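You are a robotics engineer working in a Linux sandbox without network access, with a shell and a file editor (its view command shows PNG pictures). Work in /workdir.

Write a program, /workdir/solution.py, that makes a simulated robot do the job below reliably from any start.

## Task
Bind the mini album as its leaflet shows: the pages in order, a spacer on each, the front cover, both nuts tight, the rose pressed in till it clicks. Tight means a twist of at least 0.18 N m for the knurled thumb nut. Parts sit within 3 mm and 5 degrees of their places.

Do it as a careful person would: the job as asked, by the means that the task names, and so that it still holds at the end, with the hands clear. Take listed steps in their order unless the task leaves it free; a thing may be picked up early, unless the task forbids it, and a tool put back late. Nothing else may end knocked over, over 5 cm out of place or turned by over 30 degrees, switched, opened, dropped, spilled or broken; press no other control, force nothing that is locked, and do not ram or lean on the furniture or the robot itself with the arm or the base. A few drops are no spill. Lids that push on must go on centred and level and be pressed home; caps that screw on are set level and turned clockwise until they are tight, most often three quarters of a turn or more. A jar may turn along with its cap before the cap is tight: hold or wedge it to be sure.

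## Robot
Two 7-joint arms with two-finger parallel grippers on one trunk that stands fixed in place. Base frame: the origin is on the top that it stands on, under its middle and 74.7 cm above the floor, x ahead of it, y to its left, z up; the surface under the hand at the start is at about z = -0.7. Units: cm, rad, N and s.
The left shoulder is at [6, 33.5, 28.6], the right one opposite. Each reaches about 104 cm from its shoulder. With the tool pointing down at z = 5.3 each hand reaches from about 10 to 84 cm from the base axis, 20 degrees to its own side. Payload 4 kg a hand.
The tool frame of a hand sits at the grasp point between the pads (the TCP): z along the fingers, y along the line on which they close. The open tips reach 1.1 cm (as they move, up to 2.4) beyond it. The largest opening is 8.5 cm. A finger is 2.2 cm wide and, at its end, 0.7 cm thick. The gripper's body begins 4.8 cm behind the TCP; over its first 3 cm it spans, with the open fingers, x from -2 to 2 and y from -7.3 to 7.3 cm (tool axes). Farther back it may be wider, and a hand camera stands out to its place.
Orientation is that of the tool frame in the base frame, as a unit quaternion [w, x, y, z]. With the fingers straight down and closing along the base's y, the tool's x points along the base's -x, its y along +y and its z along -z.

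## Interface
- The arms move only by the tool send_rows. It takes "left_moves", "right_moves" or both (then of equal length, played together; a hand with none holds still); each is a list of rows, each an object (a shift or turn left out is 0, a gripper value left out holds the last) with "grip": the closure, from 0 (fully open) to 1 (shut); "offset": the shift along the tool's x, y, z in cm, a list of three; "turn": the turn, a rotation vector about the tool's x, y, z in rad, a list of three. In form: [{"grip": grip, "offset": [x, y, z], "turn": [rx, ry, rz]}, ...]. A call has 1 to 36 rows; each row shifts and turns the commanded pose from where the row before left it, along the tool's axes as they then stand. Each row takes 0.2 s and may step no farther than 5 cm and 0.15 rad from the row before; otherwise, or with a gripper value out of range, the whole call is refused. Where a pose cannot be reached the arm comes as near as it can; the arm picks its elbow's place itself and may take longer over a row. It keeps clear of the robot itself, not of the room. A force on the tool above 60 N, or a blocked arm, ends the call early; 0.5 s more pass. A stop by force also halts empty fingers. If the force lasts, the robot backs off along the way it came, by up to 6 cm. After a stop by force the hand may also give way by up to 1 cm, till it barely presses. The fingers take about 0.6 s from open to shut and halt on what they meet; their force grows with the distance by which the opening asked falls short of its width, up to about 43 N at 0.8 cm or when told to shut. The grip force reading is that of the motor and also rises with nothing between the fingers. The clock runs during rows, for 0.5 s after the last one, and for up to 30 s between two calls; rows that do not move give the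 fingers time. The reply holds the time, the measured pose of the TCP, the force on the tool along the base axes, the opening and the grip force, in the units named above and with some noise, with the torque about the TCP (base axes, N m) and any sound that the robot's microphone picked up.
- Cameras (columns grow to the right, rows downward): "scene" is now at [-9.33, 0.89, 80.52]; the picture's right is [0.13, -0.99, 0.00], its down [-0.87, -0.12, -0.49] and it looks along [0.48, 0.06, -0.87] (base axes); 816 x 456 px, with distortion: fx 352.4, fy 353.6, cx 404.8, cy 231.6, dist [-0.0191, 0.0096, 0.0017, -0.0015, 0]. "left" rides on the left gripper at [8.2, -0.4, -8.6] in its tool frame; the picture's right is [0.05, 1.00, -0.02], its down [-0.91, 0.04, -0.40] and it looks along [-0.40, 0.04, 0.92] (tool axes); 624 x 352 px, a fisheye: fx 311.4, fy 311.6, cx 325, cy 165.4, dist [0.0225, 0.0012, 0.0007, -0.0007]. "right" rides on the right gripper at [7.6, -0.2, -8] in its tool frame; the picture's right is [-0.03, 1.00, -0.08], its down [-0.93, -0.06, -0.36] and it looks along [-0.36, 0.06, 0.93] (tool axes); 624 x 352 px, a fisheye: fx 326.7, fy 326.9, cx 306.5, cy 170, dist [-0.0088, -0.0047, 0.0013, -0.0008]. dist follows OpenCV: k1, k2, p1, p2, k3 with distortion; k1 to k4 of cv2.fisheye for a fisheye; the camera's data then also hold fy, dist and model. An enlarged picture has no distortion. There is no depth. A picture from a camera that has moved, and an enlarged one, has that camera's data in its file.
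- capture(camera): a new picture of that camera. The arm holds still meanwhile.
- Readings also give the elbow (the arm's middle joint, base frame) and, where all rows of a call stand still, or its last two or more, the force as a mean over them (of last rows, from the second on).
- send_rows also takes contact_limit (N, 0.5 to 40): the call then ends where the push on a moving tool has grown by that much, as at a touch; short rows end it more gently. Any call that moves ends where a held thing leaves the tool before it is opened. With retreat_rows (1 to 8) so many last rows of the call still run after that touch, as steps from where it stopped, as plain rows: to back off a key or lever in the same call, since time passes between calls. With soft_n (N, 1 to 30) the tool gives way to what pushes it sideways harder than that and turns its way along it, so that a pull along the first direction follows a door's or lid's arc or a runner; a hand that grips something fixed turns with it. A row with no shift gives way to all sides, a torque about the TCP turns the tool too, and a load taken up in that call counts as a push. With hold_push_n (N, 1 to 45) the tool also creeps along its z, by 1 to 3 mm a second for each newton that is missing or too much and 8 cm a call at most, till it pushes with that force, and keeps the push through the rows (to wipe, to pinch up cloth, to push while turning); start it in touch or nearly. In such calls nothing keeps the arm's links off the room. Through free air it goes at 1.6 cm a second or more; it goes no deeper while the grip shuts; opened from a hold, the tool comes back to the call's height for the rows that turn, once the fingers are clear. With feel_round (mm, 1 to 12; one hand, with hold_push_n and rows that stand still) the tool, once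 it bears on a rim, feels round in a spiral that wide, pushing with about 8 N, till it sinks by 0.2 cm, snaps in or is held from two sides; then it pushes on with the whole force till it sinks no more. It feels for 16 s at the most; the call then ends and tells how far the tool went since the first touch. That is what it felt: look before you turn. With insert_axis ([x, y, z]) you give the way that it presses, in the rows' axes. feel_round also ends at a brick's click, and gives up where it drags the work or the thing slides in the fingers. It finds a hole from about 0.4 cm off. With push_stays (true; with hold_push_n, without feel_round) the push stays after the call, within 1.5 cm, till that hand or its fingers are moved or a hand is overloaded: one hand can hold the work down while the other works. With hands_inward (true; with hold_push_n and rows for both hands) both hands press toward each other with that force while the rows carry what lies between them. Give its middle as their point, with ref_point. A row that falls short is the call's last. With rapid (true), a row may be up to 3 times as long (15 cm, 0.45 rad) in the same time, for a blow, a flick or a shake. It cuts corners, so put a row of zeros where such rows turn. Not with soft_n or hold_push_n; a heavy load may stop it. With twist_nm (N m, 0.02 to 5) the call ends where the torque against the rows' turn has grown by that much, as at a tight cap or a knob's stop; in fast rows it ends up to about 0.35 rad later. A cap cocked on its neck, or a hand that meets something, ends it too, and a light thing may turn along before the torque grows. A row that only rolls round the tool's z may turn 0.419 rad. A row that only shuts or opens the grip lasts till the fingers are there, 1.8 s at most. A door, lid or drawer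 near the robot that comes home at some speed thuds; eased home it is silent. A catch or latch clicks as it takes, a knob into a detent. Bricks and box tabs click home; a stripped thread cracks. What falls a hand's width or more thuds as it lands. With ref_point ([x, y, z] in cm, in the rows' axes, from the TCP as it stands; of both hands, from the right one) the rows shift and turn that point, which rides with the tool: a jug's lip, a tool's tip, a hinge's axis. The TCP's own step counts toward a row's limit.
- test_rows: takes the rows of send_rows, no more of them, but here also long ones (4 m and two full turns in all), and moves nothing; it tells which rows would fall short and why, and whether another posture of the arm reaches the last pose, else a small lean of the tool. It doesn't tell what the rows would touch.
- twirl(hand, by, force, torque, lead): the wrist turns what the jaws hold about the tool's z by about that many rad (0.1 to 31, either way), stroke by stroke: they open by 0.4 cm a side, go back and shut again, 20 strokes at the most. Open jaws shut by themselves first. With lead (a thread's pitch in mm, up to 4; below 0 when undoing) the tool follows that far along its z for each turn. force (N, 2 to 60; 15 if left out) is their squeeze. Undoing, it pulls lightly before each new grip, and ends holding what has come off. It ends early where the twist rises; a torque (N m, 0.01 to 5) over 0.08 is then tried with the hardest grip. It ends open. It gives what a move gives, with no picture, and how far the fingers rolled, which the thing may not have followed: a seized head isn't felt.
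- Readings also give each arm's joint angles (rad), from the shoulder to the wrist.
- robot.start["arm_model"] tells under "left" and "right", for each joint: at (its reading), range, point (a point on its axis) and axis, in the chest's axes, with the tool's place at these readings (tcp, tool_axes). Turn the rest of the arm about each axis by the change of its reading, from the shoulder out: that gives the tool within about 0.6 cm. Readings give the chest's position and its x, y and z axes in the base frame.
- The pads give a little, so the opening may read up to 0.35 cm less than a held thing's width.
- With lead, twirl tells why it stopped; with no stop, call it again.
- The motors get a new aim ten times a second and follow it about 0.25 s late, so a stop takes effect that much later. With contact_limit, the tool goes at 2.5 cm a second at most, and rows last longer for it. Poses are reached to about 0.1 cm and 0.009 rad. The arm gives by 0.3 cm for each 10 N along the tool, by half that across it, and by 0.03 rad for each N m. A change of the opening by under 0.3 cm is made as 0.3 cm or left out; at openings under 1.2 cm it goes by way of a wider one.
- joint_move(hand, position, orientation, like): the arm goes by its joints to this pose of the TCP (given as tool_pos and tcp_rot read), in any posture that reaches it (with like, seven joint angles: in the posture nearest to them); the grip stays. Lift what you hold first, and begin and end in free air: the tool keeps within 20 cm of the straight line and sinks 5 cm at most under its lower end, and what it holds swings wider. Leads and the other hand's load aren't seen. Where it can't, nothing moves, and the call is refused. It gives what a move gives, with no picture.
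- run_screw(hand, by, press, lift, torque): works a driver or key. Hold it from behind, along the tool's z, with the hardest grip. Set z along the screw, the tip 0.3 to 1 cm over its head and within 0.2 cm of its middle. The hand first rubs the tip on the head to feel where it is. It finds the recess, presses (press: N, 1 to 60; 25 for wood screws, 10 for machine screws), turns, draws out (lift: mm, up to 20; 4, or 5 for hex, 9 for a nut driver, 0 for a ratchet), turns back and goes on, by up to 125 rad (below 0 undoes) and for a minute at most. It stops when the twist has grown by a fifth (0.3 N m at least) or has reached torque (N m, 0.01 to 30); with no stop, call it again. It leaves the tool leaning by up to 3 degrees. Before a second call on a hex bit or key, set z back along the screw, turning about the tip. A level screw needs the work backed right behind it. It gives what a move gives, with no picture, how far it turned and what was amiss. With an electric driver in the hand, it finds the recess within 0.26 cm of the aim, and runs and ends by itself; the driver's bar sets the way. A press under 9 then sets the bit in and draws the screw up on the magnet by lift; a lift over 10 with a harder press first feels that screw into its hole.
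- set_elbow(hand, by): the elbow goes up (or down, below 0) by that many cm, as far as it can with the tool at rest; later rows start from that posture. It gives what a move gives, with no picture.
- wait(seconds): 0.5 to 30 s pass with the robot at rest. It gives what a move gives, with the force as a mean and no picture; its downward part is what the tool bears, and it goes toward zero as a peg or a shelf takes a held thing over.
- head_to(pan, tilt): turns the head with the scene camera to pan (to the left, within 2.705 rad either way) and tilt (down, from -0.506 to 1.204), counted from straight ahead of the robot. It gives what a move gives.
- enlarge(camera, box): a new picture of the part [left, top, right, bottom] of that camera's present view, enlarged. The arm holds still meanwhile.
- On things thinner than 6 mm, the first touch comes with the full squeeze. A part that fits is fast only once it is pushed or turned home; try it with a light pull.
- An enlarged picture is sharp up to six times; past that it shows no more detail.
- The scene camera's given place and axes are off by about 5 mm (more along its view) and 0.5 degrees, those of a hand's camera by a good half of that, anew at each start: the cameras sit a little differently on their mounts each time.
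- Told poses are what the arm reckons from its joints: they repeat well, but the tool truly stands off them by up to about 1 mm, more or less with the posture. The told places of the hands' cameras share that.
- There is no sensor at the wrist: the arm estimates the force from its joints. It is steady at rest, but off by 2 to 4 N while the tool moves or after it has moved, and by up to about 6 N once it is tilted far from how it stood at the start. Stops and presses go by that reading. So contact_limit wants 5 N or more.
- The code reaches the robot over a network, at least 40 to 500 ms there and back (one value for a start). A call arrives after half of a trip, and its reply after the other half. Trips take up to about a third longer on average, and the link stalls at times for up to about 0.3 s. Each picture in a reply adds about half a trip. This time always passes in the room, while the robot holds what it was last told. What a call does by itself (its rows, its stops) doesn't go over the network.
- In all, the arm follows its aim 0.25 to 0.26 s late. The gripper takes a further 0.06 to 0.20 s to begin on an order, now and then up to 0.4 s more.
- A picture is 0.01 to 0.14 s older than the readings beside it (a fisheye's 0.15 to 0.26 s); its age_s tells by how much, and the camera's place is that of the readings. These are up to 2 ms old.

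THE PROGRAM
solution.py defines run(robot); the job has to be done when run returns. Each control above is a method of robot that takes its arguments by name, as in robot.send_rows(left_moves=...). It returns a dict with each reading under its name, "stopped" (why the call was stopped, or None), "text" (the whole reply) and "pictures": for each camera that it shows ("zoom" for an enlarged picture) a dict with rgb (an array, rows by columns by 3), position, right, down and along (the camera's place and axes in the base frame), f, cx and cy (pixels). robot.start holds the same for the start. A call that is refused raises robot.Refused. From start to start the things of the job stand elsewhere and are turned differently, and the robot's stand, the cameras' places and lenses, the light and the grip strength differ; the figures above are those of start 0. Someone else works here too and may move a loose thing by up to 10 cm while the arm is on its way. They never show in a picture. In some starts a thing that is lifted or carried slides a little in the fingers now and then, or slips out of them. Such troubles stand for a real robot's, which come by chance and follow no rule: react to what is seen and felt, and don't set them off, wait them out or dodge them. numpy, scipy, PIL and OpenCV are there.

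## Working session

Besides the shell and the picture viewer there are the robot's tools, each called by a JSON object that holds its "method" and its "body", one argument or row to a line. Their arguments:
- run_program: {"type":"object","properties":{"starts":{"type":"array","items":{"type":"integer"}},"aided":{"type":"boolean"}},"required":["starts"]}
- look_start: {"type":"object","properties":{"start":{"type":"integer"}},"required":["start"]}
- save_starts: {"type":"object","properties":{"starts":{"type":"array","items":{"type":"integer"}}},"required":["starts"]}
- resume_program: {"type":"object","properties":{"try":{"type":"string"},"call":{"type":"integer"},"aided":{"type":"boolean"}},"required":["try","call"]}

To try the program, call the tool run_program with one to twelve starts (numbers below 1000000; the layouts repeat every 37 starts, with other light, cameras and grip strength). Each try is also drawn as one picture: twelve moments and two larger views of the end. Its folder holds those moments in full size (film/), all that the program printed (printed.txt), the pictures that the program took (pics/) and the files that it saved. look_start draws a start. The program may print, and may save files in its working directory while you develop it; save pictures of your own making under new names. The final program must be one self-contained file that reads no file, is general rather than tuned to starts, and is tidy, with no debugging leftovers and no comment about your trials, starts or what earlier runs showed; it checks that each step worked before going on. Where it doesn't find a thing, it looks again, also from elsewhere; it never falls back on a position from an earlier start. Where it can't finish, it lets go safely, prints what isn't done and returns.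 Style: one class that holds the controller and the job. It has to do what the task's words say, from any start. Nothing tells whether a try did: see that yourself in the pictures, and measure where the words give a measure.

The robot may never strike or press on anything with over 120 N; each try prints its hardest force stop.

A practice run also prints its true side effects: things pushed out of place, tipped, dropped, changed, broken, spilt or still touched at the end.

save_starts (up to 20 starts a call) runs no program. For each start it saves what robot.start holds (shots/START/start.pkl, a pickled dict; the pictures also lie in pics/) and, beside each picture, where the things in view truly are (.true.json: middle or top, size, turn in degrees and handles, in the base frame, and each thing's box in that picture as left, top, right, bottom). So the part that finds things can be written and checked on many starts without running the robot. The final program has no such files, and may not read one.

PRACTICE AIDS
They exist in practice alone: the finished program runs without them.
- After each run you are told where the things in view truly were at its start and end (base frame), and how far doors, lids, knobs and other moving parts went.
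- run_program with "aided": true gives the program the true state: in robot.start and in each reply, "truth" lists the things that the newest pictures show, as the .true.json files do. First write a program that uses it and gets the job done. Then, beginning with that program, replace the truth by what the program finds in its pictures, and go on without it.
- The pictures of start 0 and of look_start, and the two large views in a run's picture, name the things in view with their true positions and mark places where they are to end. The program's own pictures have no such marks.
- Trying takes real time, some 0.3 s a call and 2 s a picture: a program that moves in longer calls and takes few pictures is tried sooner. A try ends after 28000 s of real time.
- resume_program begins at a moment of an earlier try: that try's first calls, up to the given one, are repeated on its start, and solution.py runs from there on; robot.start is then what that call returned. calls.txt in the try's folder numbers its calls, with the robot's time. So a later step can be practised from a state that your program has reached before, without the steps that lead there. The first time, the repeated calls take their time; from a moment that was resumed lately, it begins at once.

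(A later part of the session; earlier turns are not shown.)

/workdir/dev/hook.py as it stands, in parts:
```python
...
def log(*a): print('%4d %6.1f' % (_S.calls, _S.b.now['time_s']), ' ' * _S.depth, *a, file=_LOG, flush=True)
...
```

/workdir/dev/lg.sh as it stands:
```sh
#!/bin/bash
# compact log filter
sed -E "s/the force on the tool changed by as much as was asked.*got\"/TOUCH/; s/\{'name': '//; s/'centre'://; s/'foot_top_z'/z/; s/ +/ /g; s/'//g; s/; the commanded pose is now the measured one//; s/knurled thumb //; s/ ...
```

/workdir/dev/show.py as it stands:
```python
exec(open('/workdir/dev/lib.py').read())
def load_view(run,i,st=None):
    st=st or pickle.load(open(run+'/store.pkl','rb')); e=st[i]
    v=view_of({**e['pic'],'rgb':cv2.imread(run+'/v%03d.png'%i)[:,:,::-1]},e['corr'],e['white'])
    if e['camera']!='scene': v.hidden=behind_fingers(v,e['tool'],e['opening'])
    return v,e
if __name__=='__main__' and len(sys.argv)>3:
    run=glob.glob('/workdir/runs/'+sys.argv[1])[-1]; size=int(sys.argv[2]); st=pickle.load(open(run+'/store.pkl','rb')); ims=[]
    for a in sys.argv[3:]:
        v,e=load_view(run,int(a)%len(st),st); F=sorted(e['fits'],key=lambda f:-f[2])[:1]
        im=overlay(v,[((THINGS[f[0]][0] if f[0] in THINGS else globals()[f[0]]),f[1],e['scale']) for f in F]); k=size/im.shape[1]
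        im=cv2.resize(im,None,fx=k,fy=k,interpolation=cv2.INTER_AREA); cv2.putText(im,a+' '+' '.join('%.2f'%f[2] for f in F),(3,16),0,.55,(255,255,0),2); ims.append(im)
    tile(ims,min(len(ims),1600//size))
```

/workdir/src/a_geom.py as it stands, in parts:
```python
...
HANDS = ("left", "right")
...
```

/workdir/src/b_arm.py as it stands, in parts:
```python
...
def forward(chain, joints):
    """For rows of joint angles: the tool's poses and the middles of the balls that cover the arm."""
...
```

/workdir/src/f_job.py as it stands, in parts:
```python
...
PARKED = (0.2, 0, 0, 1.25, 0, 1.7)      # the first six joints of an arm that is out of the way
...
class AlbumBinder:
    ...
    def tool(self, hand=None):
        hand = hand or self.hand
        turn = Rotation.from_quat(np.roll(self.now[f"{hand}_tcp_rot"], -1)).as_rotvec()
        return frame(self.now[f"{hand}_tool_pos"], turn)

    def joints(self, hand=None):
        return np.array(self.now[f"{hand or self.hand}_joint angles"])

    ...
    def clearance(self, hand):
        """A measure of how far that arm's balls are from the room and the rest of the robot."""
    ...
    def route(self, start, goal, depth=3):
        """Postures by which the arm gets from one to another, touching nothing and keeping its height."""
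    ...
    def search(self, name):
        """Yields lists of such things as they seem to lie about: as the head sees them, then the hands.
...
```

{"method": "run_program", "body": {
  "starts": [112,113,115,117,118,119,120,121,122,123],
  "aided": true
}}

```text
start 112: the program ran to its end; ended at 1138 s after 680 calls; force stops 0; side effects: none; picture: runs/025_start112/film.png
truly, at the start (base frame, cm): red album page middle [32.3, 15.4, 1.3], turned -102.0 degrees; spine spacer middle [31.9, -50.7, 0.4], turned 100.0 degrees; orange album page middle [42.0, -3.2, 1.2], turned -102.0 degrees; spine spacer middle [30.9, -55.8, 0.4], turned 78.0 degrees; green album page middle [34.3, -39.5, 1.3], turned -102.0 degrees; spine spacer middle [31.3, -59.9, 0.4], turned 81.0 degrees; blue album page middle [45.3, 12.6, 1.3], turned -102.0 degrees; spine spacer middle [19.5, -49.1, 0.4], turned 70.0 degrees; purple album page middle [28.9, -0.4, 1.3], turned -102.0 degrees; spine spacer middle [15.7, -53.0, 0.4], turned 70.0 degrees; album front cover middle [21.3, -36.7, 1.3], turned -102.0 degrees; knurled thumb nut middle [21.5, -57.9, 0.6], turned -34.0 degrees; knurled thumb nut middle [13.5, -56.6, 0.6], turned -37.0 degrees; resin rose middle [42.3, -15.4, 0.9], turned -102.0 degrees; album leaflet middle [61.8, -2.9, 13.1], turned -101.0 degrees; album work board middle [31.6, -20.0, 0.0], turned -102.0 degrees
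truly, at the end (base frame, cm): red album page middle [29.7, -19.6, 0.8], turned -102.0 degrees; spine spacer middle [30.9, -14.4, 0.9], turned -102.0 degrees; orange album page middle [29.8, -19.6, 1.8], turned -102.0 degrees; green album page middle [29.8, -19.6, 2.8], turned -102.0 degrees; blue album page middle [29.7, -19.6, 3.8], turned -102.0 degrees; purple album page middle [29.8, -19.6, 4.9], turned -102.0 degrees; album front cover middle [29.8, -19.6, 6.0], turned -103.0 degrees; knurled thumb nut middle [27.6, -13.7, 6.3], turned -161.0 degrees; knurled thumb nut middle [34.1, -15.1, 6.3], turned -164.0 degrees; resin rose middle [28.7, -20.8, 6.8], turned -103.0 degrees

start 113: the program ran to its end; ended at 1518 s after 752 calls; force stops 0; side effects: none; picture: runs/025_start113/film.png
truly, at the start (base frame, cm): red album page middle [36.3, 43.0, 1.6], turned -101.0 degrees; spine spacer middle [36.5, -26.3, 0.8], turned 91.0 degrees; orange album page middle [46.9, 23.8, 1.6], turned -101.0 degrees; spine spacer middle [37.5, -30.6, 0.8], turned 93.0 degrees; green album page middle [39.8, -14.3, 1.6], turned -101.0 degrees; spine spacer middle [33.4, -37.5, 0.8], turned 84.0 degrees; blue album page middle [50.0, 40.5, 1.6], turned -101.0 degrees; spine spacer middle [24.3, -24.2, 0.8], turned 80.0 degrees; purple album page middle [33.2, 26.4, 1.6], turned -101.0 degrees; spine spacer middle [24.7, -29.6, 0.8], turned 74.0 degrees; album front cover middle [26.8, -11.5, 1.7], turned -107.0 degrees; knurled thumb nut middle [22.1, -34.5, 0.9], turned 133.0 degrees; knurled thumb nut middle [18.0, -32.4, 0.9], turned -134.0 degrees; resin rose middle [47.6, 11.1, 1.3], turned -101.0 degrees; light box leaflet middle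 [58.5, -21.0, 12.1], turned -101.0 degrees; album back cover middle [34.5, 6.4, 3.9], turned -101.0 degrees
truly, at the end (base frame, cm): red album page middle [34.6, 6.5, 1.2], turned -101.0 degrees; spine spacer middle [35.6, 12.0, 2.3], turned 79.0 degrees; orange album page middle [34.5, 6.5, 2.2], turned -101.0 degrees; spine spacer middle [35.6, 12.0, 4.5], turned 79.0 degrees; green album page middle [34.5, 6.5, 3.3], turned -101.0 degrees; spine spacer middle [35.7, 11.9, 5.5], turned 79.0 degrees; blue album page middle [34.6, 6.4, 4.3], turned -101.0 degrees; spine spacer middle [35.6, 12.0, 1.3], turned 79.0 degrees; purple album page middle [34.6, 6.5, 5.4], turned -101.0 degrees; spine spacer middle [35.6, 11.9, 3.4], turned 79.0 degrees; album front cover middle [34.6, 6.4, 6.6], turned -101.0 degrees; knurled thumb nut middle [32.2, 12.6, 6.9], turned 104.0 degrees; knurled thumb nut middle [39.0, 11.3, 6.9], turned -166.0 degrees; resin rose middle [33.5, 5.2, 7.5], turned -101.0 degrees
Trying again: the front cover has slipped out of the fingers.
Trying again: the front cover doesn't go all the way down.
Trying again: the rose doesn't go into the bezel.

start 115: the program ran to its end; ended at 962 s after 624 calls; force stops 0; side effects: none; picture: runs/025_start115/film.png
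truly, at the start (base frame, cm): red album page middle [19.8, 31.2, 1.3], turned -83.0 degrees; spine spacer middle [42.4, -31.1, 0.5], turned 98.0 degrees; orange album page middle [35.4, 16.5, 1.3], turned -83.0 degrees; spine spacer middle [42.7, -36.8, 0.5], turned 103.0 degrees; green album page middle [40.0, -21.0, 1.3], turned -83.0 degrees; spine spacer middle [42.8, -42.0, 0.5], turned -73.0 degrees; blue album page middle [33.3, 32.9, 1.3], turned -83.0 degrees; spine spacer middle [27.0, -34.9, 0.5], turned 108.0 degrees; purple album page middle [21.9, 14.8, 1.3], turned -83.0 degrees; spine spacer middle [27.7, -40.6, 0.5], turned 105.0 degrees; album front cover middle [26.7, -23.5, 1.4], turned -83.0 degrees; knurled thumb nut middle [32.2, -44.5, 0.6], turned -61.0 degrees; knurled thumb nut middle [27.8, -44.6, 0.6], turned -34.0 degrees; resin rose middle [39.7, 4.8, 1.0], turned -83.0 degrees; album leaflet middle [54.5, 22.5, 12.0], turned -83.0 degrees; light box leaflet middle [60.1, -22.1, 12.0], turned -83.0 degrees
truly, at the end (base frame, cm): red album page middle [29.0, -3.4, 0.9], turned -83.0 degrees; spine spacer middle [28.4, 2.0, 2.0], turned 97.0 degrees; orange album page middle [29.0, -3.4, 1.9], turned -83.0 degrees; spine spacer middle [28.4, 2.0, 3.1], turned 97.0 degrees; green album page middle [29.0, -3.4, 2.9], turned -83.0 degrees; spine spacer middle [28.4, 2.0, 4.1], turned -83.0 degrees; blue album page middle [29.1, -3.4, 4.0], turned -83.0 degrees; spine spacer middle [28.3, 2.1, 1.0], turned 97.0 degrees; purple album page middle [29.1, -3.3, 5.0], turned -83.0 degrees; spine spacer middle [28.4, 2.0, 5.1], turned 97.0 degrees; album front cover middle [29.1, -3.4, 6.2], turned -83.0 degrees; knurled thumb nut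 middle [25.0, 1.6, 6.5], turned 130.0 degrees; knurled thumb nut middle [31.7, 2.4, 6.5], turned 67.0 degrees; resin rose middle [28.5, -4.8, 7.1], turned -79.0 degrees

start 117: the program ran to its end; ended at 1074 s after 716 calls; force stops 0; side effects: none; picture: runs/025_start117/film.png
truly, at the start (base frame, cm): red album page middle [34.0, 39.2, 1.1], turned -99.0 degrees; spine spacer middle [38.4, -27.8, 0.3], turned -90.0 degrees; orange album page middle [44.8, 21.2, 1.1], turned -99.0 degrees; spine spacer middle [37.1, -31.2, 0.3], turned 90.0 degrees; green album page middle [39.3, -15.6, 1.1], turned -99.0 degrees; spine spacer middle [35.7, -36.0, 0.3], turned -100.0 degrees; blue album page middle [47.2, 37.2, 1.1], turned -99.0 degrees; spine spacer middle [24.0, -26.0, 0.3], turned 85.0 degrees; purple album page middle [31.6, 23.2, 1.1], turned -99.0 degrees; spine spacer middle [21.9, -30.6, 0.3], turned -109.0 degrees; album front cover middle [26.8, -13.4, 1.2], turned -93.0 degrees; knurled thumb nut middle [24.9, -37.5, 0.4], turned -96.0 degrees; knurled thumb nut middle [21.1, -35.5, 0.4], turned -130.0 degrees; resin rose middle [45.9, 9.0, 0.8], turned -99.0 degrees; light box leaflet middle [58.4, -22.4, 11.5], turned -99.0 degrees; album leaflet middle [65.0, 23.3, 11.5], turned -98.0 degrees
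truly, at the end (base frame, cm): red album page middle [33.6, 4.1, 0.7], turned -99.0 degrees; spine spacer middle [34.4, 9.4, 1.8], turned -99.0 degrees; orange album page middle [33.6, 4.1, 1.7], turned -99.0 degrees; spine spacer middle [34.4, 9.4, 3.8], turned 81.0 degrees; green album page middle [33.6, 4.1, 2.7], turned -99.0 degrees; spine spacer middle [34.4, 9.4, 4.9], turned -99.0 degrees; blue album page middle [33.6, 4.1, 3.7], turned -99.0 degrees; spine spacer middle [34.4, 9.3, 0.8], turned 81.0 degrees; purple album page middle [33.6, 4.1, 4.7], turned -99.0 degrees; spine spacer middle [34.4, 9.3, 2.8], turned -99.0 degrees; album front cover middle [33.6, 4.1, 5.9], turned -99.0 degrees; knurled thumb nut middle [37.7, 8.9, 6.2], turned 0.0 degrees; knurled thumb nut middle [31.1, 9.9, 6.2], turned -61.0 degrees; resin rose middle [32.6, 2.9, 6.7], turned -100.0 degrees
Trying again: the spacer is no longer where it was.
Trying again: the front cover doesn't go all the way down.
Trying again: the nut has slipped out of the fingers.

start 118: the program ran to its end; ended at 1031 s after 666 calls; force stops 0; side effects: none; picture: runs/025_start118/film.png
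truly, at the start (base frame, cm): red album page middle [17.8, 49.9, 1.7], turned -78.0 degrees; spine spacer middle [45.2, -11.1, 0.8], turned 95.0 degrees; orange album page middle [35.0, 36.5, 1.7], turned -78.0 degrees; spine spacer middle [47.0, -19.5, 0.8], turned 89.0 degrees; green album page middle [43.2, -1.1, 1.7], turned -78.0 degrees; spine spacer middle [48.4, -25.0, 0.8], turned -85.0 degrees; blue album page middle [31.3, 52.9, 1.7], turned -78.0 degrees; spine spacer middle [33.2, -15.9, 0.8], turned 94.0 degrees; purple album page middle [21.4, 33.5, 1.7], turned -78.0 degrees; spine spacer middle [33.5, -21.0, 0.8], turned 102.0 degrees; album front cover middle [30.5, -4.2, 1.8], turned -85.0 degrees; knurled thumb nut middle [36.4, -23.9, 1.0], turned 149.0 degrees; knurled thumb nut middle [31.7, -28.0, 1.0], turned -65.0 degrees; resin rose middle [40.5, 25.1, 1.4], turned -78.0 degrees; album leaflet middle [53.5, 43.9, 13.8], turned -78.0 degrees; light box leaflet middle [63.1, -0.1, 13.8], turned -78.0 degrees
truly, at the end (base frame, cm): red album page middle [30.4, 15.8, 1.3], turned -78.0 degrees; spine spacer middle [29.3, 21.2, 1.4], turned 102.0 degrees; orange album page middle [30.4, 15.7, 2.3], turned -78.0 degrees; spine spacer middle [29.3, 21.1, 4.5], turned 102.0 degrees; green album page middle [30.5, 15.8, 3.3], turned -78.0 degrees; spine spacer middle [29.3, 21.1, 5.6], turned -78.0 degrees; blue album page middle [30.4, 15.7, 4.4], turned -78.0 degrees; spine spacer middle [29.3, 21.2, 2.4], turned 102.0 degrees; purple album page middle [30.4, 15.7, 5.4], turned -78.0 degrees; spine spacer middle [29.3, 21.1, 3.5], turned 102.0 degrees; album front cover middle [30.5, 15.8, 6.6], turned -78.0 degrees; knurled thumb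 nut middle [25.9, 20.5, 7.0], turned 145.0 degrees; knurled thumb nut middle [32.7, 21.9, 7.0], turned -158.0 degrees; resin rose middle [30.0, 14.2, 7.5], turned -83.0 degrees
Trying again: the front cover has slipped out of the fingers.

start 119: the program ran to its end; ended at 1226 s after 697 calls; force stops 0; side effects: none; picture: runs/025_start119/film.png
truly, at the start (base frame, cm): red album page middle [21.7, 45.3, 1.4], turned -86.0 degrees; spine spacer middle [38.5, -17.7, 0.6], turned 93.0 degrees; orange album page middle [35.9, 30.5, 1.4], turned -86.0 degrees; spine spacer middle [40.0, -22.0, 0.6], turned 94.0 degrees; green album page middle [38.7, -5.8, 1.4], turned -86.0 degrees; spine spacer middle [40.4, -27.1, 0.6], turned -105.0 degrees; blue album page middle [34.7, 46.3, 1.4], turned -86.0 degrees; spine spacer middle [25.8, -18.8, 0.6], turned -84.0 degrees; purple album page middle [22.9, 29.5, 1.4], turned -86.0 degrees; spine spacer middle [27.3, -24.3, 0.6], turned -93.0 degrees; album front cover middle [25.7, -6.8, 1.5], turned -86.0 degrees; knurled thumb nut middle [27.7, -27.8, 0.8], turned 17.0 degrees; knurled thumb nut middle [24.6, -29.6, 0.8], turned 153.0 degrees; resin rose middle [39.6, 19.1, 1.1], turned -86.0 degrees; light box leaflet middle [59.1, -8.5, 13.6], turned -86.0 degrees; album leaflet middle [54.4, 37.8, 13.6], turned -85.0 degrees
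truly, at the end (base frame, cm): red album page middle [29.1, 11.7, 1.0], turned -86.0 degrees; spine spacer middle [28.6, 16.9, 2.1], turned 94.0 degrees; orange album page middle [29.0, 11.7, 2.0], turned -86.0 degrees; spine spacer middle [28.7, 16.9, 4.1], turned 94.0 degrees; green album page middle [29.1, 11.7, 3.0], turned -86.0 degrees; spine spacer middle [28.6, 16.9, 5.1], turned -86.0 degrees; blue album page middle [29.0, 11.7, 4.0], turned -86.0 degrees; spine spacer middle [28.6, 16.9, 1.1], turned -86.0 degrees; purple album page middle [29.1, 11.7, 5.0], turned -86.0 degrees; spine spacer middle [28.6, 16.9, 3.1], turned -86.0 degrees; album front cover middle [29.1, 11.7, 6.1], turned -86.0 degrees; knurled thumb nut middle [25.4, 16.7, 6.4], turned -157.0 degrees; knurled thumb nut middle [31.9, 17.2, 6.4], turned 74.0 degrees; resin rose middle [28.4, 10.3, 6.9], turned -86.0 degrees

start 120: the program ran to its end; ended at 947 s after 668 calls; force stops 0; side effects: none; picture: runs/025_start120/film.png
truly, at the start (base frame, cm): red album page middle [20.1, 50.4, 1.9], turned -81.0 degrees; spine spacer middle [43.4, -8.8, 1.1], turned 94.0 degrees; orange album page middle [35.5, 36.7, 1.9], turned -81.0 degrees; spine spacer middle [45.1, -16.0, 1.1], turned -70.0 degrees; green album page middle [41.2, 0.4, 1.9], turned -81.0 degrees; spine spacer middle [45.3, -21.8, 1.1], turned 82.0 degrees; blue album page middle [33.1, 52.5, 1.9], turned -81.0 degrees; spine spacer middle [28.0, -14.5, 1.1], turned -86.0 degrees; purple album page middle [22.5, 34.6, 1.9], turned -81.0 degrees; spine spacer middle [31.5, -17.6, 1.1], turned 97.0 degrees; album front cover middle [28.2, -1.6, 2.0], turned -81.0 degrees; knurled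 thumb nut middle [36.1, -23.0, 1.2], turned 19.0 degrees; knurled thumb nut middle [29.6, -22.0, 1.2], turned -65.0 degrees; resin rose middle [40.1, 25.5, 1.6], turned -81.0 degrees; light box leaflet middle [61.6, -0.6, 12.3], turned -81.0 degrees; album leaflet middle [54.7, 43.8, 12.3], turned -81.0 degrees
truly, at the end (base frame, cm): red album page middle [30.0, 17.2, 1.5], turned -82.0 degrees; spine spacer middle [29.2, 22.5, 1.6], turned 98.0 degrees; orange album page middle [30.0, 17.3, 2.5], turned -82.0 degrees; spine spacer middle [29.3, 22.5, 4.6], turned -82.0 degrees; green album page middle [29.9, 17.2, 3.5], turned -82.0 degrees; spine spacer middle [29.3, 22.4, 5.6], turned 98.0 degrees; blue album page middle [30.0, 17.2, 4.5], turned -81.0 degrees; spine spacer middle [29.2, 22.5, 2.6], turned -82.0 degrees; purple album page middle [30.0, 17.2, 5.5], turned -82.0 degrees; spine spacer middle [29.2, 22.4, 3.6], turned 98.0 degrees; album front cover middle [30.0, 17.2, 6.6], turned -82.0 degrees; knurled thumb nut middle [32.5, 22.9, 6.9], turned -3.0 degrees; knurled thumb nut middle [26.0, 22.0, 6.9], turned -87.0 degrees; resin rose middle [40.1, 25.5, 1.6], turned -81.0 degrees
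Trying again: the spacer is no longer where it was.
Trying again: joint_move was refused: it found no way there; nothing moved.
Trying again: joint_move was refused: it found no way there; nothing moved.
Trying again: joint_move was refused: it found no way there; nothing moved.
Trying again: joint_move was refused: it found no way there; nothing moved.
Trying again: joint_move was refused: it found no way there; nothing moved.
Trying again: joint_move was refused: it found no way there; nothing moved.
Trying again: joint_move was refused: it found no way there; nothing moved.
Trying again: joint_move was refused: it found no way there; nothing moved.
Trying again: joint_move was refused: it found no way there; nothing moved.
Trying again: joint_move was refused: it found no way there; nothing moved.
Trying again: joint_move was refused: it found no way there; nothing moved.
GIVING UP joint_move was refused: it found no way there; nothing moved

start 121: the program ran to its end; ended at 1114 s after 658 calls; force stops 0; side effects: none; picture: runs/025_start121/film.png
truly, at the start (base frame, cm): red album page middle [19.3, 49.0, 1.9], turned -81.0 degrees; spine spacer middle [41.7, -12.3, 1.1], turned 105.0 degrees; orange album page middle [34.7, 35.6, 1.9], turned -81.0 degrees; spine spacer middle [45.5, -15.5, 1.1], turned 101.0 degrees; green album page middle [40.7, -0.1, 1.9], turned -81.0 degrees; spine spacer middle [42.3, -20.8, 1.1], turned 100.0 degrees; blue album page middle [32.1, 51.2, 1.9], turned -81.0 degrees; spine spacer middle [29.7, -13.3, 1.1], turned -77.0 degrees; purple album page middle [21.9, 33.4, 1.9], turned -81.0 degrees; spine spacer middle [31.7, -18.9, 1.1], turned 97.0 degrees; album front cover middle [27.5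, -4.1, 2.0], turned -76.0 degrees; knurled thumb nut middle [33.2, -22.5, 1.3], turned -8.0 degrees; knurled thumb nut middle [29.0, -23.0, 1.3], turned -5.0 degrees; resin rose middle [39.3, 24.6, 1.6], turned -81.0 degrees; album leaflet middle [53.1, 40.8, 12.5], turned -82.0 degrees; light box leaflet middle [61.2, -1.1, 12.5], turned -81.0 degrees
truly, at the end (base frame, cm): red album page middle [29.5, 16.4, 1.5], turned -81.0 degrees; spine spacer middle [28.6, 21.5, 1.6], turned 99.0 degrees; orange album page middle [29.5, 16.3, 2.5], turned -81.0 degrees; spine spacer middle [28.6, 21.5, 5.5], turned 99.0 degrees; green album page middle [29.4, 16.4, 3.5], turned -81.0 degrees; spine spacer middle [28.6, 21.5, 4.5], turned 99.0 degrees; blue album page middle [29.5, 16.3, 4.5], turned -81.0 degrees; spine spacer middle [28.7, 21.5, 2.6], turned -81.0 degrees; purple album page middle [29.5, 16.4, 5.4], turned -81.0 degrees; spine spacer middle [28.6, 21.5, 3.6], turned 99.0 degrees; album front cover middle [29.5, 16.3, 6.5], turned -81.0 degrees; knurled thumb nut middle [25.4, 21.0, 6.8], turned -65.0 degrees; knurled thumb nut middle [31.8, 22.0, 6.8], turned -63.0 degrees; resin rose middle [29.0, 14.9, 7.4], turned -85.0 degrees
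Trying again: the fingers met something above the spacer.

start 122: the program ran to its end; ended at 1331 s after 721 calls; force stops 0; side effects: none; picture: runs/025_start122/film.png
truly, at the start (base frame, cm): red album page middle [19.5, 33.8, 1.7], turned -77.0 degrees; spine spacer middle [48.0, -27.4, 0.8], turned -102.0 degrees; orange album page middle [36.6, 20.6, 1.6], turned -77.0 degrees; spine spacer middle [49.8, -34.3, 0.8], turned 113.0 degrees; green album page middle [45.0, -16.7, 1.7], turned -77.0 degrees; spine spacer middle [50.7, -38.6, 0.8], turned 117.0 degrees; blue album page middle [32.9, 36.8, 1.7], turned -77.0 degrees; spine spacer middle [35.0, -32.1, 0.8], turned 110.0 degrees; purple album page middle [23.2, 17.6, 1.7], turned -77.0 degrees; spine spacer middle [35.3, -36.7, 0.8], turned 114.0 degrees; album front cover middle [32.1, -18.8, 1.8], turned -72.0 degrees; knurled thumb nut middle [37.9, -42.9, 0.9], turned -15.0 degrees; knurled thumb nut middle [33.6, -41.5, 0.9], turned -159.0 degrees; resin rose middle [42.1, 9.3, 1.3], turned -77.0 degrees; album leaflet middle [55.0, 28.2, 13.3], turned -77.0 degrees; light box leaflet middle [64.9, -15.7, 13.3], turned -77.0 degrees
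truly, at the end (base frame, cm): red album page middle [32.1, 0.0, 1.2], turned -77.0 degrees; spine spacer middle [31.0, 5.4, 1.3], turned -77.0 degrees; orange album page middle [32.2, 0.0, 2.2], turned -77.0 degrees; spine spacer middle [30.9, 5.3, 4.4], turned -77.0 degrees; green album page middle [32.2, 0.1, 3.3], turned -77.0 degrees; spine spacer middle [30.9, 5.4, 5.5], turned -78.0 degrees; blue album page middle [32.2, 0.0, 4.3], turned -77.0 degrees; spine spacer middle [30.9, 5.3, 2.4], turned 103.0 degrees; purple album page middle [32.2, 0.0, 5.3], turned -77.0 degrees; spine spacer middle [30.9, 5.3, 3.4], turned 103.0 degrees; album front cover middle [32.1, 0.0, 6.5], turned -78.0 degrees; knurled thumb nut middle [34.2, 6.1, 6.9], turned 109.0 degrees; knurled thumb nut middle [27.5, 4.6, 6.9], turned 64.0 degrees; resin rose middle [31.6, -1.5, 7.4], turned -84.0 degrees; album leaflet middle [55.0, 28.2, 13.3], turned -77.0 degrees
Trying again: the spacer has slipped out of the fingers.
Trying again: the purple page has slipped out of the fingers.
Trying again: the nut has slipped out of the fingers.

start 123: the program ran to its end; ended at 1011 s after 658 calls; force stops 0; side effects: none; picture: runs/025_start123/film.png
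truly, at the start (base frame, cm): red album page middle [20.3, 48.9, 1.9], turned -84.0 degrees; spine spacer middle [38.2, -13.9, 1.1], turned -94.0 degrees; orange album page middle [34.9, 34.5, 1.9], turned -84.0 degrees; spine spacer middle [39.9, -19.1, 1.1], turned -80.0 degrees; green album page middle [38.6, -1.7, 1.9], turned -84.0 degrees; spine spacer middle [39.7, -22.6, 1.1], turned -83.0 degrees; blue album page middle [33.3, 50.2, 1.9], turned -84.0 degrees; spine spacer middle [26.8, -14.1, 1.1], turned 93.0 degrees; purple album page middle [21.9, 33.1, 1.9], turned -84.0 degrees; spine spacer middle [26.2, -18.4, 1.1], turned 98.0 degrees; album front cover middle [24.4, -3.0, 2.0], turned -86.0 degrees; knurled thumb nut middle [32.1, -26.2, 1.2], turned -101.0 degrees; knurled thumb nut middle [24.7, -23.1, 1.2], turned -100.0 degrees; resin rose middle [38.9, 23.2, 1.6], turned -84.0 degrees; album leaflet middle [53.7, 41.1, 13.9], turned -85.0 degrees; light box leaflet middle [59.0, -3.9, 13.9], turned -84.0 degrees
truly, at the end (base frame, cm): red album page middle [28.5, 15.5, 1.5], turned -84.0 degrees; spine spacer middle [27.9, 20.7, 2.6], turned -85.0 degrees; orange album page middle [28.5, 15.5, 2.5], turned -84.0 degrees; spine spacer middle [28.0, 20.7, 4.6], turned -84.0 degrees; green album page middle [28.5, 15.5, 3.5], turned -85.0 degrees; spine spacer middle [28.0, 20.7, 5.5], turned -84.0 degrees; blue album page middle [28.5, 15.5, 4.5], turned -85.0 degrees; spine spacer middle [27.9, 20.7, 1.6], turned 96.0 degrees; purple album page middle [28.5, 15.5, 5.4], turned -84.0 degrees; spine spacer middle [27.9, 20.7, 3.6], turned 95.0 degrees; album front cover middle [28.5, 15.5, 6.5], turned -85.0 degrees; knurled thumb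 nut middle [31.2, 21.0, 6.8], turned -58.0 degrees; knurled thumb nut middle [24.7, 20.4, 6.8], turned -145.0 degrees; resin rose middle [27.9, 14.1, 7.4], turned -85.0 degrees
Trying again: the right arm has no free way.
```

```bash
cd /workdir && python3 dev/odd.py '025_start113' '025_start117' | grep -v "is_tight True" | cut -c1-170 | head -70
```

```text
--- 025_start113
 # 5 spacer
 223 408.2 plan 4 left cost 19.6 side 0.00 lean 0.00 shift 0.0 turn 0.00 [-3.95 -43.46 1.16] [-0.015 -0.009 -0.099]
 # 7 spacer
 295 538.6 FORCED ROOM 0.5 ball 10
 298 541.9 FORCED ROOM 0.2 ball 10
 299 544.3 FORCED ROOM -0.2 ball 10
 300 545.7 FORCED ROOM -0.2 ball 10
 # 9 spacer
 381 684.5 lower 1.58 short 1.21 [1.1, -0.6, 0.2] err [0. 0. 0.]
 389 696.6 catch: threaded at try 2
 # 10 front cover
 408 730.1 send_rows [stopped in row 6 (left hand): the held thing left the tool] [-2.0, 0.8, -1.4]
 408 730.1 TROUBLE in pick_up the front cover has slipped out of the fingers
 413 736.7 FORCED search v105 [(front cover, 0.84)] [([-4.3, -19.1, 1.1], 0)]
 443 789.6 look_at v112 front cover [0.85, 0.84] [-0.01 0.02 0.39] [0.064 -0.011 0.006] | album: [-0.01 0.02 6.11] [0.064 -0.011 0.006]
 447 802.6 lower 3.78 short 0.82 [-0.2, -1.4, 2.8] err [0. 0. 0.]
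 453 810.6 push (6,) {} [-0.5, -1.9, 4.4] tips [0.07 -0.02 6.01] False
 454 811.9 push: press_on (array([0. , 0. , 5.32]), 6, array([[0.1, 0. ],
 454 811.9 TROUBLE in lay_in the front cover doesnt go all the way down
 460 823.2 look_at v113 front cover [0.83, 0.82] [0.03 0.05 0.39] [0.064 -0.012 0.005] | album: [0.03 0.05 6.11] [0.064 -0.012 0.005]
 464 836.4 lower 3.78 short 0.81 [1.5, -0.5, 2.6] err [0. 0. 0.]
 470 844.5 push (6,) {} [1.4, -0.8, 4.1] tips [0.02 -0.02 6.02] False
 471 845.9 push: press_on (array([0. , 0. , 5.32]), 6, array([[0.1, 0. ],
 ( 10 front cover took 192 s)
 # 12 tightening the first nut
 ( 12 tightening the first nut took 128 s)
 # 13 setting on the second nut
 572 1089.1 plan 1 left cost 17.1 side 0.00 lean -0.15 shift 0.1 turn 0.00 [-10.15 -47.26 1.88] [-0.003 -0.004 -0. ]
 # 14 tightening the second nut
 ( 14 tightening the second nut took 127 s)
 # 15 trying the first nut again
 # 16 trying the second nut again
 # 17 pressing in the rose
 690 1379.1 look_at v150 rose [0.75, 0.73] [-0.84 -0.22 -0.01] [0.008 -0.006 0. ] | album: [-1.7 -7.22 9.26] [0.008 -0.005 -0.008]
 693 1384.6 lower 1.15 short 0.91 [0.8, -1.0, 2.0] err [0. 0. 0.]
 694 1402.2 TROUBLE in press_rose the rose doesnt go into the bezel
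 703 1424.1 look_at v151 rose [] None | album: None
 707 1433.2 look_at v152 rose [] None | album: None
 711 1444.6 look_at v153 rose [] None | album: None
 711 1444.6 inspect rose None [(album, [34.6, 6.4, 6.6], -101.0, [6.0, 7.2], 0), (knurl, [32.2, 12.6, 6.9], 104.0, [6.3, 7.5], 0), (knurl, [39.0, 11.3, 6.9], -166.0,
 713 1448.8 FORCED search v154 [(rose, 0.97)] [([11.9, 7.0, 0.7], 0)]
 717 1456.5 look_at v155 rose [] None | album: None
 720 1460.5 FORCED search v157 [(rose, 0.86)] [([11.9, 7.0, 0.7], 0)]
 724 1474.5 look_at v158 rose [0.86, 0.83, 0.49] [-0.02 0.67 0.31] [0.003 -0.001 -0. ] | album: [11.89 1.43 1.25] [0.005 -0.004 -0.004]
 742 1502.7 send_rows [heard: snap] [-0.2, 1.9, 4.7]
 744 1505.0 push (48.0,) {} [0.9, 1.6, 0.2] tips [-0.83 -6.97 6.96] True
 749 1511.1 look_at v163 rose [0.73] [-0.19 -0.14 0.29] [0.004 0.004 0. ] | album: [-0.99 -7.11 7.73] [0.004 0.004 0. ]
 ( 17 pressing in the rose took 172 s)
 749 1511.1 ==== checkpoint end 09:37:09 cpu 62
--- 025_start117
 # 1 spacer
 103 149.8 look_at v28 spacer [] None | album: None
 103 149.8 TROUBLE in pick_up the spacer is no longer where it was
 110 158.1 FORCED search v31 [(spacer, 1.00)] [([-6.1, -28.5, 0.2], 0), ([-6.4, -36.1, 0.2], 0)]
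 # 3 spacer
 185 259.6 lower 1.20 short 0.14 [-0.7, -1.9, 1.4] err [0. 0. 0.]
 207 285.8 look_at v54 spacer [0.83, 0.68] [0.09 0.08 0.01] [0.014 -0.012 -0. ] | album: [0.09 0.08 2.08] [0.014 -0.012 -0. ]
 # 5 spacer
 268 365.6 lower 3.54 short 0.11 [-0.9, -1.7, 0.7] err [0. 0. 0.]
 # 6 blue page
 290 397.0 look_at v75 blue page [0.99] [0.03 0.06 0. ] [0.005 0.001 -0.042] | album: [0.01 -2.98 8.81] [0.005 0.001 -0.044]
 # 7 spacer
 337 455.9 look_at v87 spacer [0.85] [0.07 0.05 0.08] [0.012 -0.007 0.001] | album: [0.07 0.05 4.21] [0.012 -0.007 0.001]
 # 10 front cover
 435 577.2 look_at v111 front cover [0.87] [0.11 -0.08 0.39] [0.065 -0.001 0. ] | album: [0.11 -0.08 5.88] [0.065 -0.001 0. ]
 439 588.3 lower 3.94 short 0.91 [-2.9, 0.3, 1.4] err [0. 0. 0.]
 445 593.8 push (6,) {} [-2.9, 0.1, 1.2] tips [0.06 -0. 5.89] False
 446 594.7 push: press_on (array([0. , 0. , 5.32]), 6, array([[0.1, 0. ],
 446 594.7 TROUBLE in lay_in the front cover doesnt go all the way down
```

```bash
cd /workdir && sed -n '/pressing in the rose/,$p' runs/025_start120/log.txt | bash dev/lg.sh 170 | head -12; grep -n "refused" runs/025_start120/calls.txt | head -3 | cut -c1-300; tail -5 runs/025_start120/calls.txt | cut -c1-300; grep -h "is_tight True" runs/025_*/log.txt | wc -l; grep -h "refused" runs/02*/log.txt | wc -l
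```

```text
615 940.0 s send_rows
616 940.8 s send_rows
617 943.1 s joint_move
618 944.6 s joint_move
619 946.9 s joint_move
38
64
```

```bash
cd /workdir && grep -v " roll " runs/025_start120/log.txt | tail -22 | bash dev/lg.sh 170 | head -11; sed -n '/checkpoint 10 /,/checkpoint 11 /p' runs/025_start117/log.txt | grep -v '^ *\[' | bash dev/lg.sh 150 | tail -32;  sed -n '/checkpoint 17 /,$p' runs/025_start113/log.txt | bash dev/lg.sh 150 | head -14
```

```text
 608 931.4 TROUBLE in call joint_move was refused: it found no way there; nothing moved
 608 931.4 TROUBLE in call joint_move was refused: it found no way there; nothing moved
 608 931.4 TROUBLE in call joint_move was refused: it found no way there; nothing moved
 608 931.4 inspect nut None [(album, [30.0, 17.2, 6.6], -82.0, [6.0, 7.2], 0), (knurl, [32.5, 22.9, 6.9], -3.0, [6.3, 7.5], 0), (knurl, [26.0, 22.0, 6.9], -87.0, [6.3, 7.
 608 931.4 TROUBLE in call joint_move was refused: it found no way there; nothing moved
 610 933.7 TROUBLE in call joint_move was refused: it found no way there; nothing moved
 610 933.7 TROUBLE in call joint_move was refused: it found no way there; nothing moved
 610 933.7 TROUBLE in call joint_move was refused: it found no way there; nothing moved
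 610 933.7 inspect nut None [(album, [30.0, 17.2, 6.6], -82.0, [6.0, 7.2], 0), (knurl, [32.5, 22.9, 6.9], -3.0, [6.3, 7.5], 0), (knurl, [26.0, 22.0, 6.9], -87.0, [6.3, 7.
 610 933.7 TROUBLE in call joint_move was refused: it found no way there; nothing moved
 612 936.1 TROUBLE in call joint_move was refused: it found no way there; nothing moved
 428 569.2 look_at v110 front cover [0.91] [0.07 -0.06 0.01] [0. 0. 0.001] | album: [0.07 -0.06 6.12] [-0.002 -0.001 0.001]
 429 571.3 send_rows ["stopped in row 5 (left hand): TOUCH] [0.0, -0.1, 1.0]
 430 572.5 lower 0.66 short 0.00 [-1.9, 0.7, 6.2] err [0.019 -0.051 0.29 ]
 435 577.2 look_at v111 front cover [0.87] [0.11 -0.08 0.39] [0.065 -0.001 0. ] | album: [0.11 -0.08 5.88] [0.065 -0.001 0. ]
 437 584.5 shut 0.0 36.6 [0.3, -1.6, -1.1]
 438 587.0 send_rows ["stopped in row 10 (left hand): TOUCH] [-1.7, -0.1, 0.9]
 439 588.3 send_rows ["stopped in row 4 (left hand): TOUCH] [-2.9, 0.3, 1.4]
 439 588.3 lower 3.94 short 0.91 [-2.9, 0.3, 1.4] err [0. 0. 0.]
 445 593.8 push (6,) {} [-2.9, 0.1, 1.2] tips [0.06 -0. 5.89] False
 446 594.7 push: press_on (array([0. , 0. , 5.32]), 6, array([[0.1, 0. ],
 446 594.7 TROUBLE in lay_in the front cover doesnt go all the way down
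 452 604.5 look_at v112 front cover [0.88] [0.08 -0.11 0.37] [0.066 -0. -0.001] | album: [0.08 -0.11 5.86] [0.066 -0. -0.001]
 454 611.9 shut 0.0 57.1 [-0.5, -0.1, -1.9]
 455 614.4 send_rows ["stopped in row 10 (left hand): TOUCH] [-1.4, -0.9, 2.0]
 456 615.7 send_rows ["stopped in row 4 (left hand): TOUCH] [-0.7, -0.5, 1.6]
 456 615.7 lower 3.94 short 0.90 [-0.7, -0.5, 1.6] err [0. 0. 0.]
 462 621.3 push (6,) {} [-1.4, -0.7, 0.4] tips [0.06 -0.01 5.88] False
 463 622.2 push: press_on (array([0. , 0. , 5.32]), 6, array([[0.1, 0. ],
 463 622.2 plan 1 right cost 1.7 side 1.57 lean 0.00 shift -0.0 turn 0.00 [0.09 -0.16 5.93] [0.066 -0. 0.002]
 468 632.9 look_at v113 front cover [0.93, 0.93, 0.73] [0.03 0.03 -0.04] [0.001 0.003 -0.003] | album: [0.12 -0.13 5.89] [0.067 0.003 -0.002] 
 472 637.4 look_at v114 front cover [0.87] [-0. 0. -0.01] [-0.001 -0.001 -0. ] | album: [0.12 -0.13 5.88] [0.066 0.002 -0.002]
 474 640.2 lower 1.20 short 0.00 [-0.8, -2.3, 0.6] err [-0.02 -0.035 -0.046]
 475 641.7 shut 3.61 69.8 [-0.3, -2.4, 0.8]
 479 645.0 look_at v115 front cover [0.81, 0.8] [0.02 0.01 -0.01] [0.001 -0.004 0.005] | album: [-0.04 -3.02 8.88] [0.003 -0.005 0.002]
 481 646.3 fit v116 POSTS 1.00 [0.01 -0.1 0.02] [-0. -0. 0.001]
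 484 648.8 look_at v117 front cover [0.89] [-0.03 0. 0.05] [0. -0. -0.] | album: [0.01 0.02 8.07] [0.002 0.002 0.001]
 485 649.7 lined up [0.01 0. 0.32] [0.002 0.005 0.001]
 486 651.5 lower 1.05 short 0.00 [-1.5, 0.2, 1.2] err [0.014 -0.017 -0.025]
 488 652.5 look_at v118 front cover [0.86] [0.02 0.01 -0. ] [-0. -0.001 -0.001] | album: [0.02 0. 6.13] [0.002 0.003 0. ]
 489 654.2 lower 0.67 short 0.00 [-2.3, -2.4, 5.1] err [0.044 0.053 0.117]
 494 658.3 look_at v119 front cover [0.88] [-0.01 0.03 0.17] [0.036 0.002 -0.006] | album: [-0.01 0.03 5.66] [0.036 0.002 -0.006]
 494 658.3 ==== checkpoint 11 setting on the first nut 08:54:54 cpu 42
 668 1339.3 ==== checkpoint 17 pressing in the rose 09:30:10 cpu 53
 670 1344.0 plan 1 right cost 2.8 side 3.14 lean 0.00 shift -0.0 turn 0.00 [11.73 0.69 1.13] [0.001 -0.003 0.004]
 674 1353.9 look_at v146 rose [0.86, 0.82, 0.6] [0.18 0.73 0.1 ] [0. -0.004 -0. ] | album: [11.9 1.41 1.23] [0.002 -0.006 0.004] 
 678 1360.2 look_at v147 rose [0.88] [0.01 -0.01 -0.01] [-0.001 -0.001 -0. ] | album: [11.91 1.4 1.22] [0. -0.008 0.004]
 680 1364.5 lower 1.20 short 0.00 [1.7, 0.4, 1.2] err [0.009 -0.039 -0.028]
 681 1366.1 shut 3.15 29.8 [1.5, 0.5, 2.2]
 685 1372.8 look_at v148 rose [0.81, 0.39] [0.03 -0.02 0. ] [0.001 -0.006 -0. ] | album: [2.26 -6.97 9.62] [0.001 -0.006 0.004]
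 687 1375.0 look_at v149 front cover [0.82, 0.81] [0.05 -0.01 -0.04] [-0.004 0.001 -0.013] | album: [0.05 -0.01 5.68] [-0.004 0.001 -0.013]
 690 1379.1 look_at v150 rose [0.75, 0.73] [-0.84 -0.22 -0.01] [0.008 -0.006 0. ] | album: [-1.7 -7.22 9.26] [0.008 -0.005 -0.008]
 691 1381.0 lined up [-0.07 0.03 0.33] [0.001 0.001 -0.003]
 692 1382.8 send_rows ["stopped in row 4 (right hand): TOUCH] [1.6, -0.9, 1.2]
 693 1384.6 send_rows ["stopped in row 4 (right hand): TOUCH] [0.8, -1.0, 2.0]
 693 1384.6 lower 1.15 short 0.91 [0.8, -1.0, 2.0] err [0. 0. 0.]
 694 1402.2 send_rows [the right tool went since the first touch: [-0.37, 0.05, 0.0]] [0.4, -2.3, 9.1]
```

```bash
cd /workdir && grep -n -B6 -m1 "refused" runs/025_start120/log.txt | bash dev/lg.sh 190; ls runs/025_start120/state_*; cat dev/k6.py | head -20; python3 - <<'E'
import re,glob,numpy as np
from collections import defaultdict
D=defaultdict(list)
for f in glob.glob('/workdir/runs/02[0-5]_*/log.txt'):
    L=open(f).read().split('\n')
    for i,l in enumerate(L):
        m=re.search(r'lower ([\d.]+) short ([-\d.]+) \[(.*?)\] err \[(.*?)\]',l)
        if not m or m[1] in('1.20','1.05','1.15'): continue
        prev=[p for p in L[max(0,i-6):i] if 'look_at' in p or 'lower' in p]
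        if not prev or 'look_at' not in prev[-1] or not any('lower 1.05' in p for p in L[max(0,i-7):i]): continue
        n=re.search(r'look_at v\d+ ([a-z ]+) ',prev[-1])[1].split()[-1]
        D[n].append(float(m[2])+float(m[4].split()[2]))
for n,d in D.items(): print(n,len(d),np.percentile(d,[5,50,90]).round(2),np.sort(d)[-12:].round(2))
E
python3 dev/show.py 025_start113 400 148 150 162 163
```

```text
1- 5 9.2 album [30.29 17.5 0.5 ] [0. 0. 0.154] 1.0283778407741457
2- 10 13.0 [red page, orange page, green page, blue page, purple page]
3: 45 75.0 TROUBLE in call joint_move was refused: it found no way there; nothing moved
runs/025_start120/state_125.pkl
runs/025_start120/state_158.pkl
runs/025_start120/state_204.pkl
runs/025_start120/state_237.pkl
runs/025_start120/state_269.pkl
runs/025_start120/state_301.pkl
runs/025_start120/state_333.pkl
runs/025_start120/state_367.pkl
runs/025_start120/state_408.pkl
runs/025_start120/state_441.pkl
runs/025_start120/state_474.pkl
runs/025_start120/state_525.pkl
runs/025_start120/state_54.pkl
runs/025_start120/state_558.pkl
runs/025_start120/state_592.pkl
runs/025_start120/state_614.pkl
runs/025_start120/state_92.pkl
import sys
exec(open('/workdir/dev/lib.py').read().replace("/workdir/src/",sys.argv[1]+'/'))
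d=pickle.load(open(sorted(glob.glob('runs/021_start0/state_*.pkl'))[0],'rb')); b=AlbumBinder.__new__(AlbumBinder); b.__dict__.update(d); b.attempted=[]
for h in HANDS: b.now[h+'_joint angles']=[*PARKED,0]
for s in (1,4,5,9,12,13,19,21,23,28,29,31):
    A,b.scale=true_album(s); b.albums=dict.fromkeys(HANDS,A); b.bench=b.seat_pose(BACK.middle); out=[]; T=0
    for name,z in (('red page',.2),('blue page',3.2),('purple page',4.2),('spacer',5),('front cover',5.32),('nut',7)):
        b.laid={(0,0,min(5.32,z-THINGS[name][0].thickness)):'x'}; c=[]
        for p in true_poses(s,name):
            t=time.process_time(); r=b.plan_grasp([Sighting(p,1,name)],np.array([-3.2*(name=='nut'),0,z])); T=max(T,time.process_time()-t)
            c.append('NONE' if r is None else '%s%.0f'%(r.hand[0],r.cost))
        out.append(name[:3]+':'+','.join(c))
    print(s,' '.join(out),'%.0fs'%T)
page 155 [-0.04  0.01  0.74] [0.82 0.82 0.83 0.84 0.84 0.85 0.85 0.87 0.9  0.91 0.92 1.02]
spacer 145 [0.02 0.09 0.17] [0.21 0.37 0.42 0.47 0.51 0.54 0.56 0.56 1.15 1.21 3.22 4.35]
cover 28 [0.04 0.12 0.31] [0.12 0.16 0.2  0.22 0.24 0.26 0.28 0.29 0.29 0.36 0.82 0.86]
nut 39 [0.02 0.13 0.29] [0.2  0.22 0.23 0.23 0.24 0.24 0.28 0.28 0.3  0.34 0.37 0.49]
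```

View /workdir/dev/a.png

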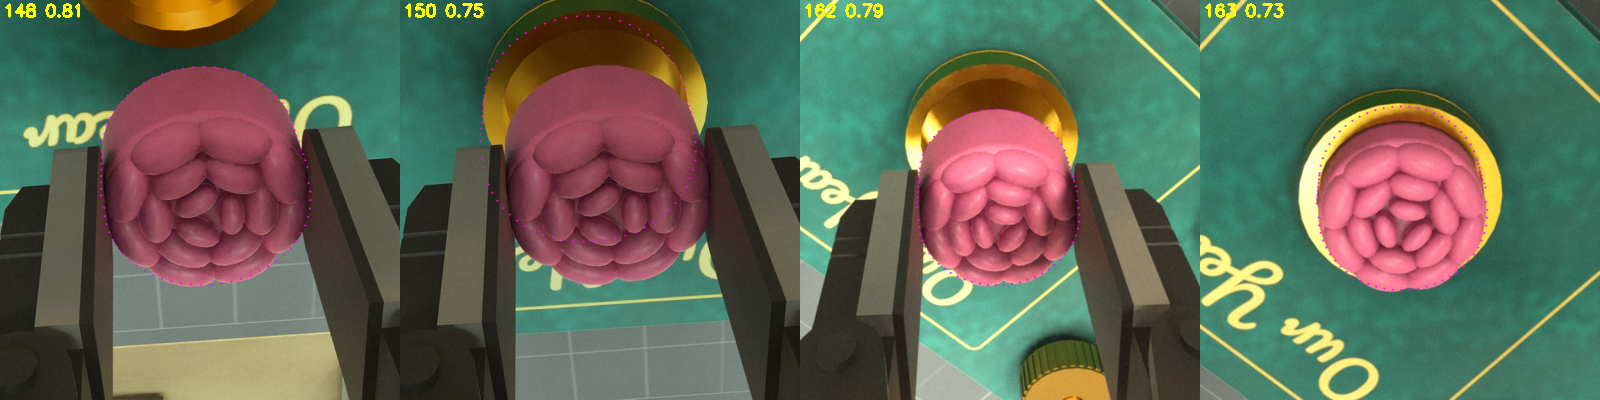

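```bash
cd /workdir && sed -n '/checkpoint 15 /,$p' runs/025_start120/log.txt | bash dev/lg.sh 170 | head -16; cat > /tmp/r.py <<'E'
exec(open('/workdir/dev/lib.py').read())
d=pickle.load(open('runs/025_start120/state_614.pkl','rb')); b=AlbumBinder.__new__(AlbumBinder); b.__dict__.update(d)
print(b.hand); 
for h in HANDS: print(h,b.joints(h),b.tool(h)[:3,3],b.now[h+'_elbow']); print(b.chains[h].range.T)
r=b.route(b.joints(),np.array([*PARKED,np.clip(b.joints()[6],-2.5,2.5)]))
for q in r: print(q,forward(b.chains[b.hand],q)[0][0][:3,3])
T,B=forward(b.chains[b.hand],np.linspace(b.joints(),r[0],6)); print(T[:,:3,3]); print(b.clearance(b.hand)(B).min(1))
E
python3 /tmp/r.py; grep -h -B2 "refused" runs/02[45]_*/log.txt | grep -v "^--" | grep -v "inspect nut" | bash dev/lg.sh 120 | awk '!s[$1]++' | head -12
```

```text
 592 912.5 ==== checkpoint 15 trying the first nut again 09:13:28 cpu 53
 592 912.5 TROUBLE in call joint_move was refused: it found no way there; nothing moved
 592 912.5 TROUBLE in call joint_move was refused: it found no way there; nothing moved
 592 912.5 TROUBLE in call joint_move was refused: it found no way there; nothing moved
 592 912.5 inspect nut None [(album, [30.0, 17.2, 6.6], -82.0, [6.0, 7.2], 0), (knurl, [32.5, 22.9, 6.9], -3.0, [6.3, 7.5], 0), (knurl, [26.0, 22.0, 6.9], -87.0, [6.3, 7.
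 592 912.5 TROUBLE in call joint_move was refused: it found no way there; nothing moved
 594 915.0 TROUBLE in call joint_move was refused: it found no way there; nothing moved
 594 915.0 TROUBLE in call joint_move was refused: it found no way there; nothing moved
 594 915.0 TROUBLE in call joint_move was refused: it found no way there; nothing moved
 594 915.0 inspect nut None [(album, [30.0, 17.2, 6.6], -82.0, [6.0, 7.2], 0), (knurl, [32.5, 22.9, 6.9], -3.0, [6.3, 7.5], 0), (knurl, [26.0, 22.0, 6.9], -87.0, [6.3, 7.
 594 915.0 TROUBLE in call joint_move was refused: it found no way there; nothing moved
 596 917.3 TROUBLE in call joint_move was refused: it found no way there; nothing moved
 596 917.3 TROUBLE in call joint_move was refused: it found no way there; nothing moved
 596 917.3 TROUBLE in call joint_move was refused: it found no way there; nothing moved
 596 917.3 inspect nut None [(album, [30.0, 17.2, 6.6], -82.0, [6.0, 7.2], 0), (knurl, [32.5, 22.9, 6.9], -3.0, [6.3, 7.5], 0), (knurl, [26.0, 22.0, 6.9], -87.0, [6.3, 7.
 596 917.3 TROUBLE in call joint_move was refused: it found no way there; nothing moved
right
left [ 0.403 -0.005  0.202  1.255  0.002  1.702 -1.435] [40.97 25.77 50.14] [6.2, 33.49, 70.7]
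[[-3.054 -2.199 -3.054  0.035 -3.054 -2.042 -3.054]
 [ 3.054  2.199  3.054  2.531  3.054  2.042  3.054]]
right [ 0.799  1.037 -0.85   1.045  0.731  1.333 -0.473] [32.42 22.85 12.44] [31.6, -7.7, 50.4]
[[-3.054 -2.199 -3.054  0.035 -3.054 -2.042 -3.054]
 [ 3.054  2.199  3.054  2.531  3.054  2.042  3.054]]
[ 0.936  0.61  -0.254  1.329  0.301  1.267 -0.44 ] [34.404 10.951 21.875]
[ 0.747  0.336 -0.237  1.454  0.24   1.38  -0.598] [36.636 -1.165 31.314]
[ 0.2    0.     0.     1.25   0.     1.7   -0.473] [ 40.984 -25.774  50.19 ]
[[32.421 22.878 12.453]
 [32.537 20.726 14.034]
 [32.89  18.413 15.771]
 [33.378 15.985 17.673]
 [33.909 13.485 19.72 ]
 [34.404 10.951 21.875]]
[4.968 4.347 3.75  3.313 3.334 4.176]
 5 7.2 album [30.79 16.14 0.5 ] [0. 0. 0.221] 1.0839202536528436
 10 11.8 [red page, orange page, green page, blue page, purple page]
 47 78.6 TROUBLE in call joint_move was refused: it found no way there; nothing moved
 45 77.1 TROUBLE in call joint_move was refused: it found no way there; nothing moved
 369 658.3 look_at v100 orange page [] None | album: None 
 405 725.0 swing off [0.282 -0.009 0.285 0.01 -0.003 -0.001 0.008]
 411 737.7 TROUBLE in call joint_move was refused: it found no way there; nothing moved
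 428 769.0 look_at v117 orange page [] None | album: None 
 464 837.0 swing off [0.282 -0.009 0.288 0.008 -0.005 -0.001 0.011]
 470 848.6 TROUBLE in call joint_move was refused: it found no way there; nothing moved
 486 879.5 look_at v133 orange page [] None | album: None 
 523 949.8 swing off [0.315 -0.012 0.322 0.015 -0.005 -0.007 0.011]
```

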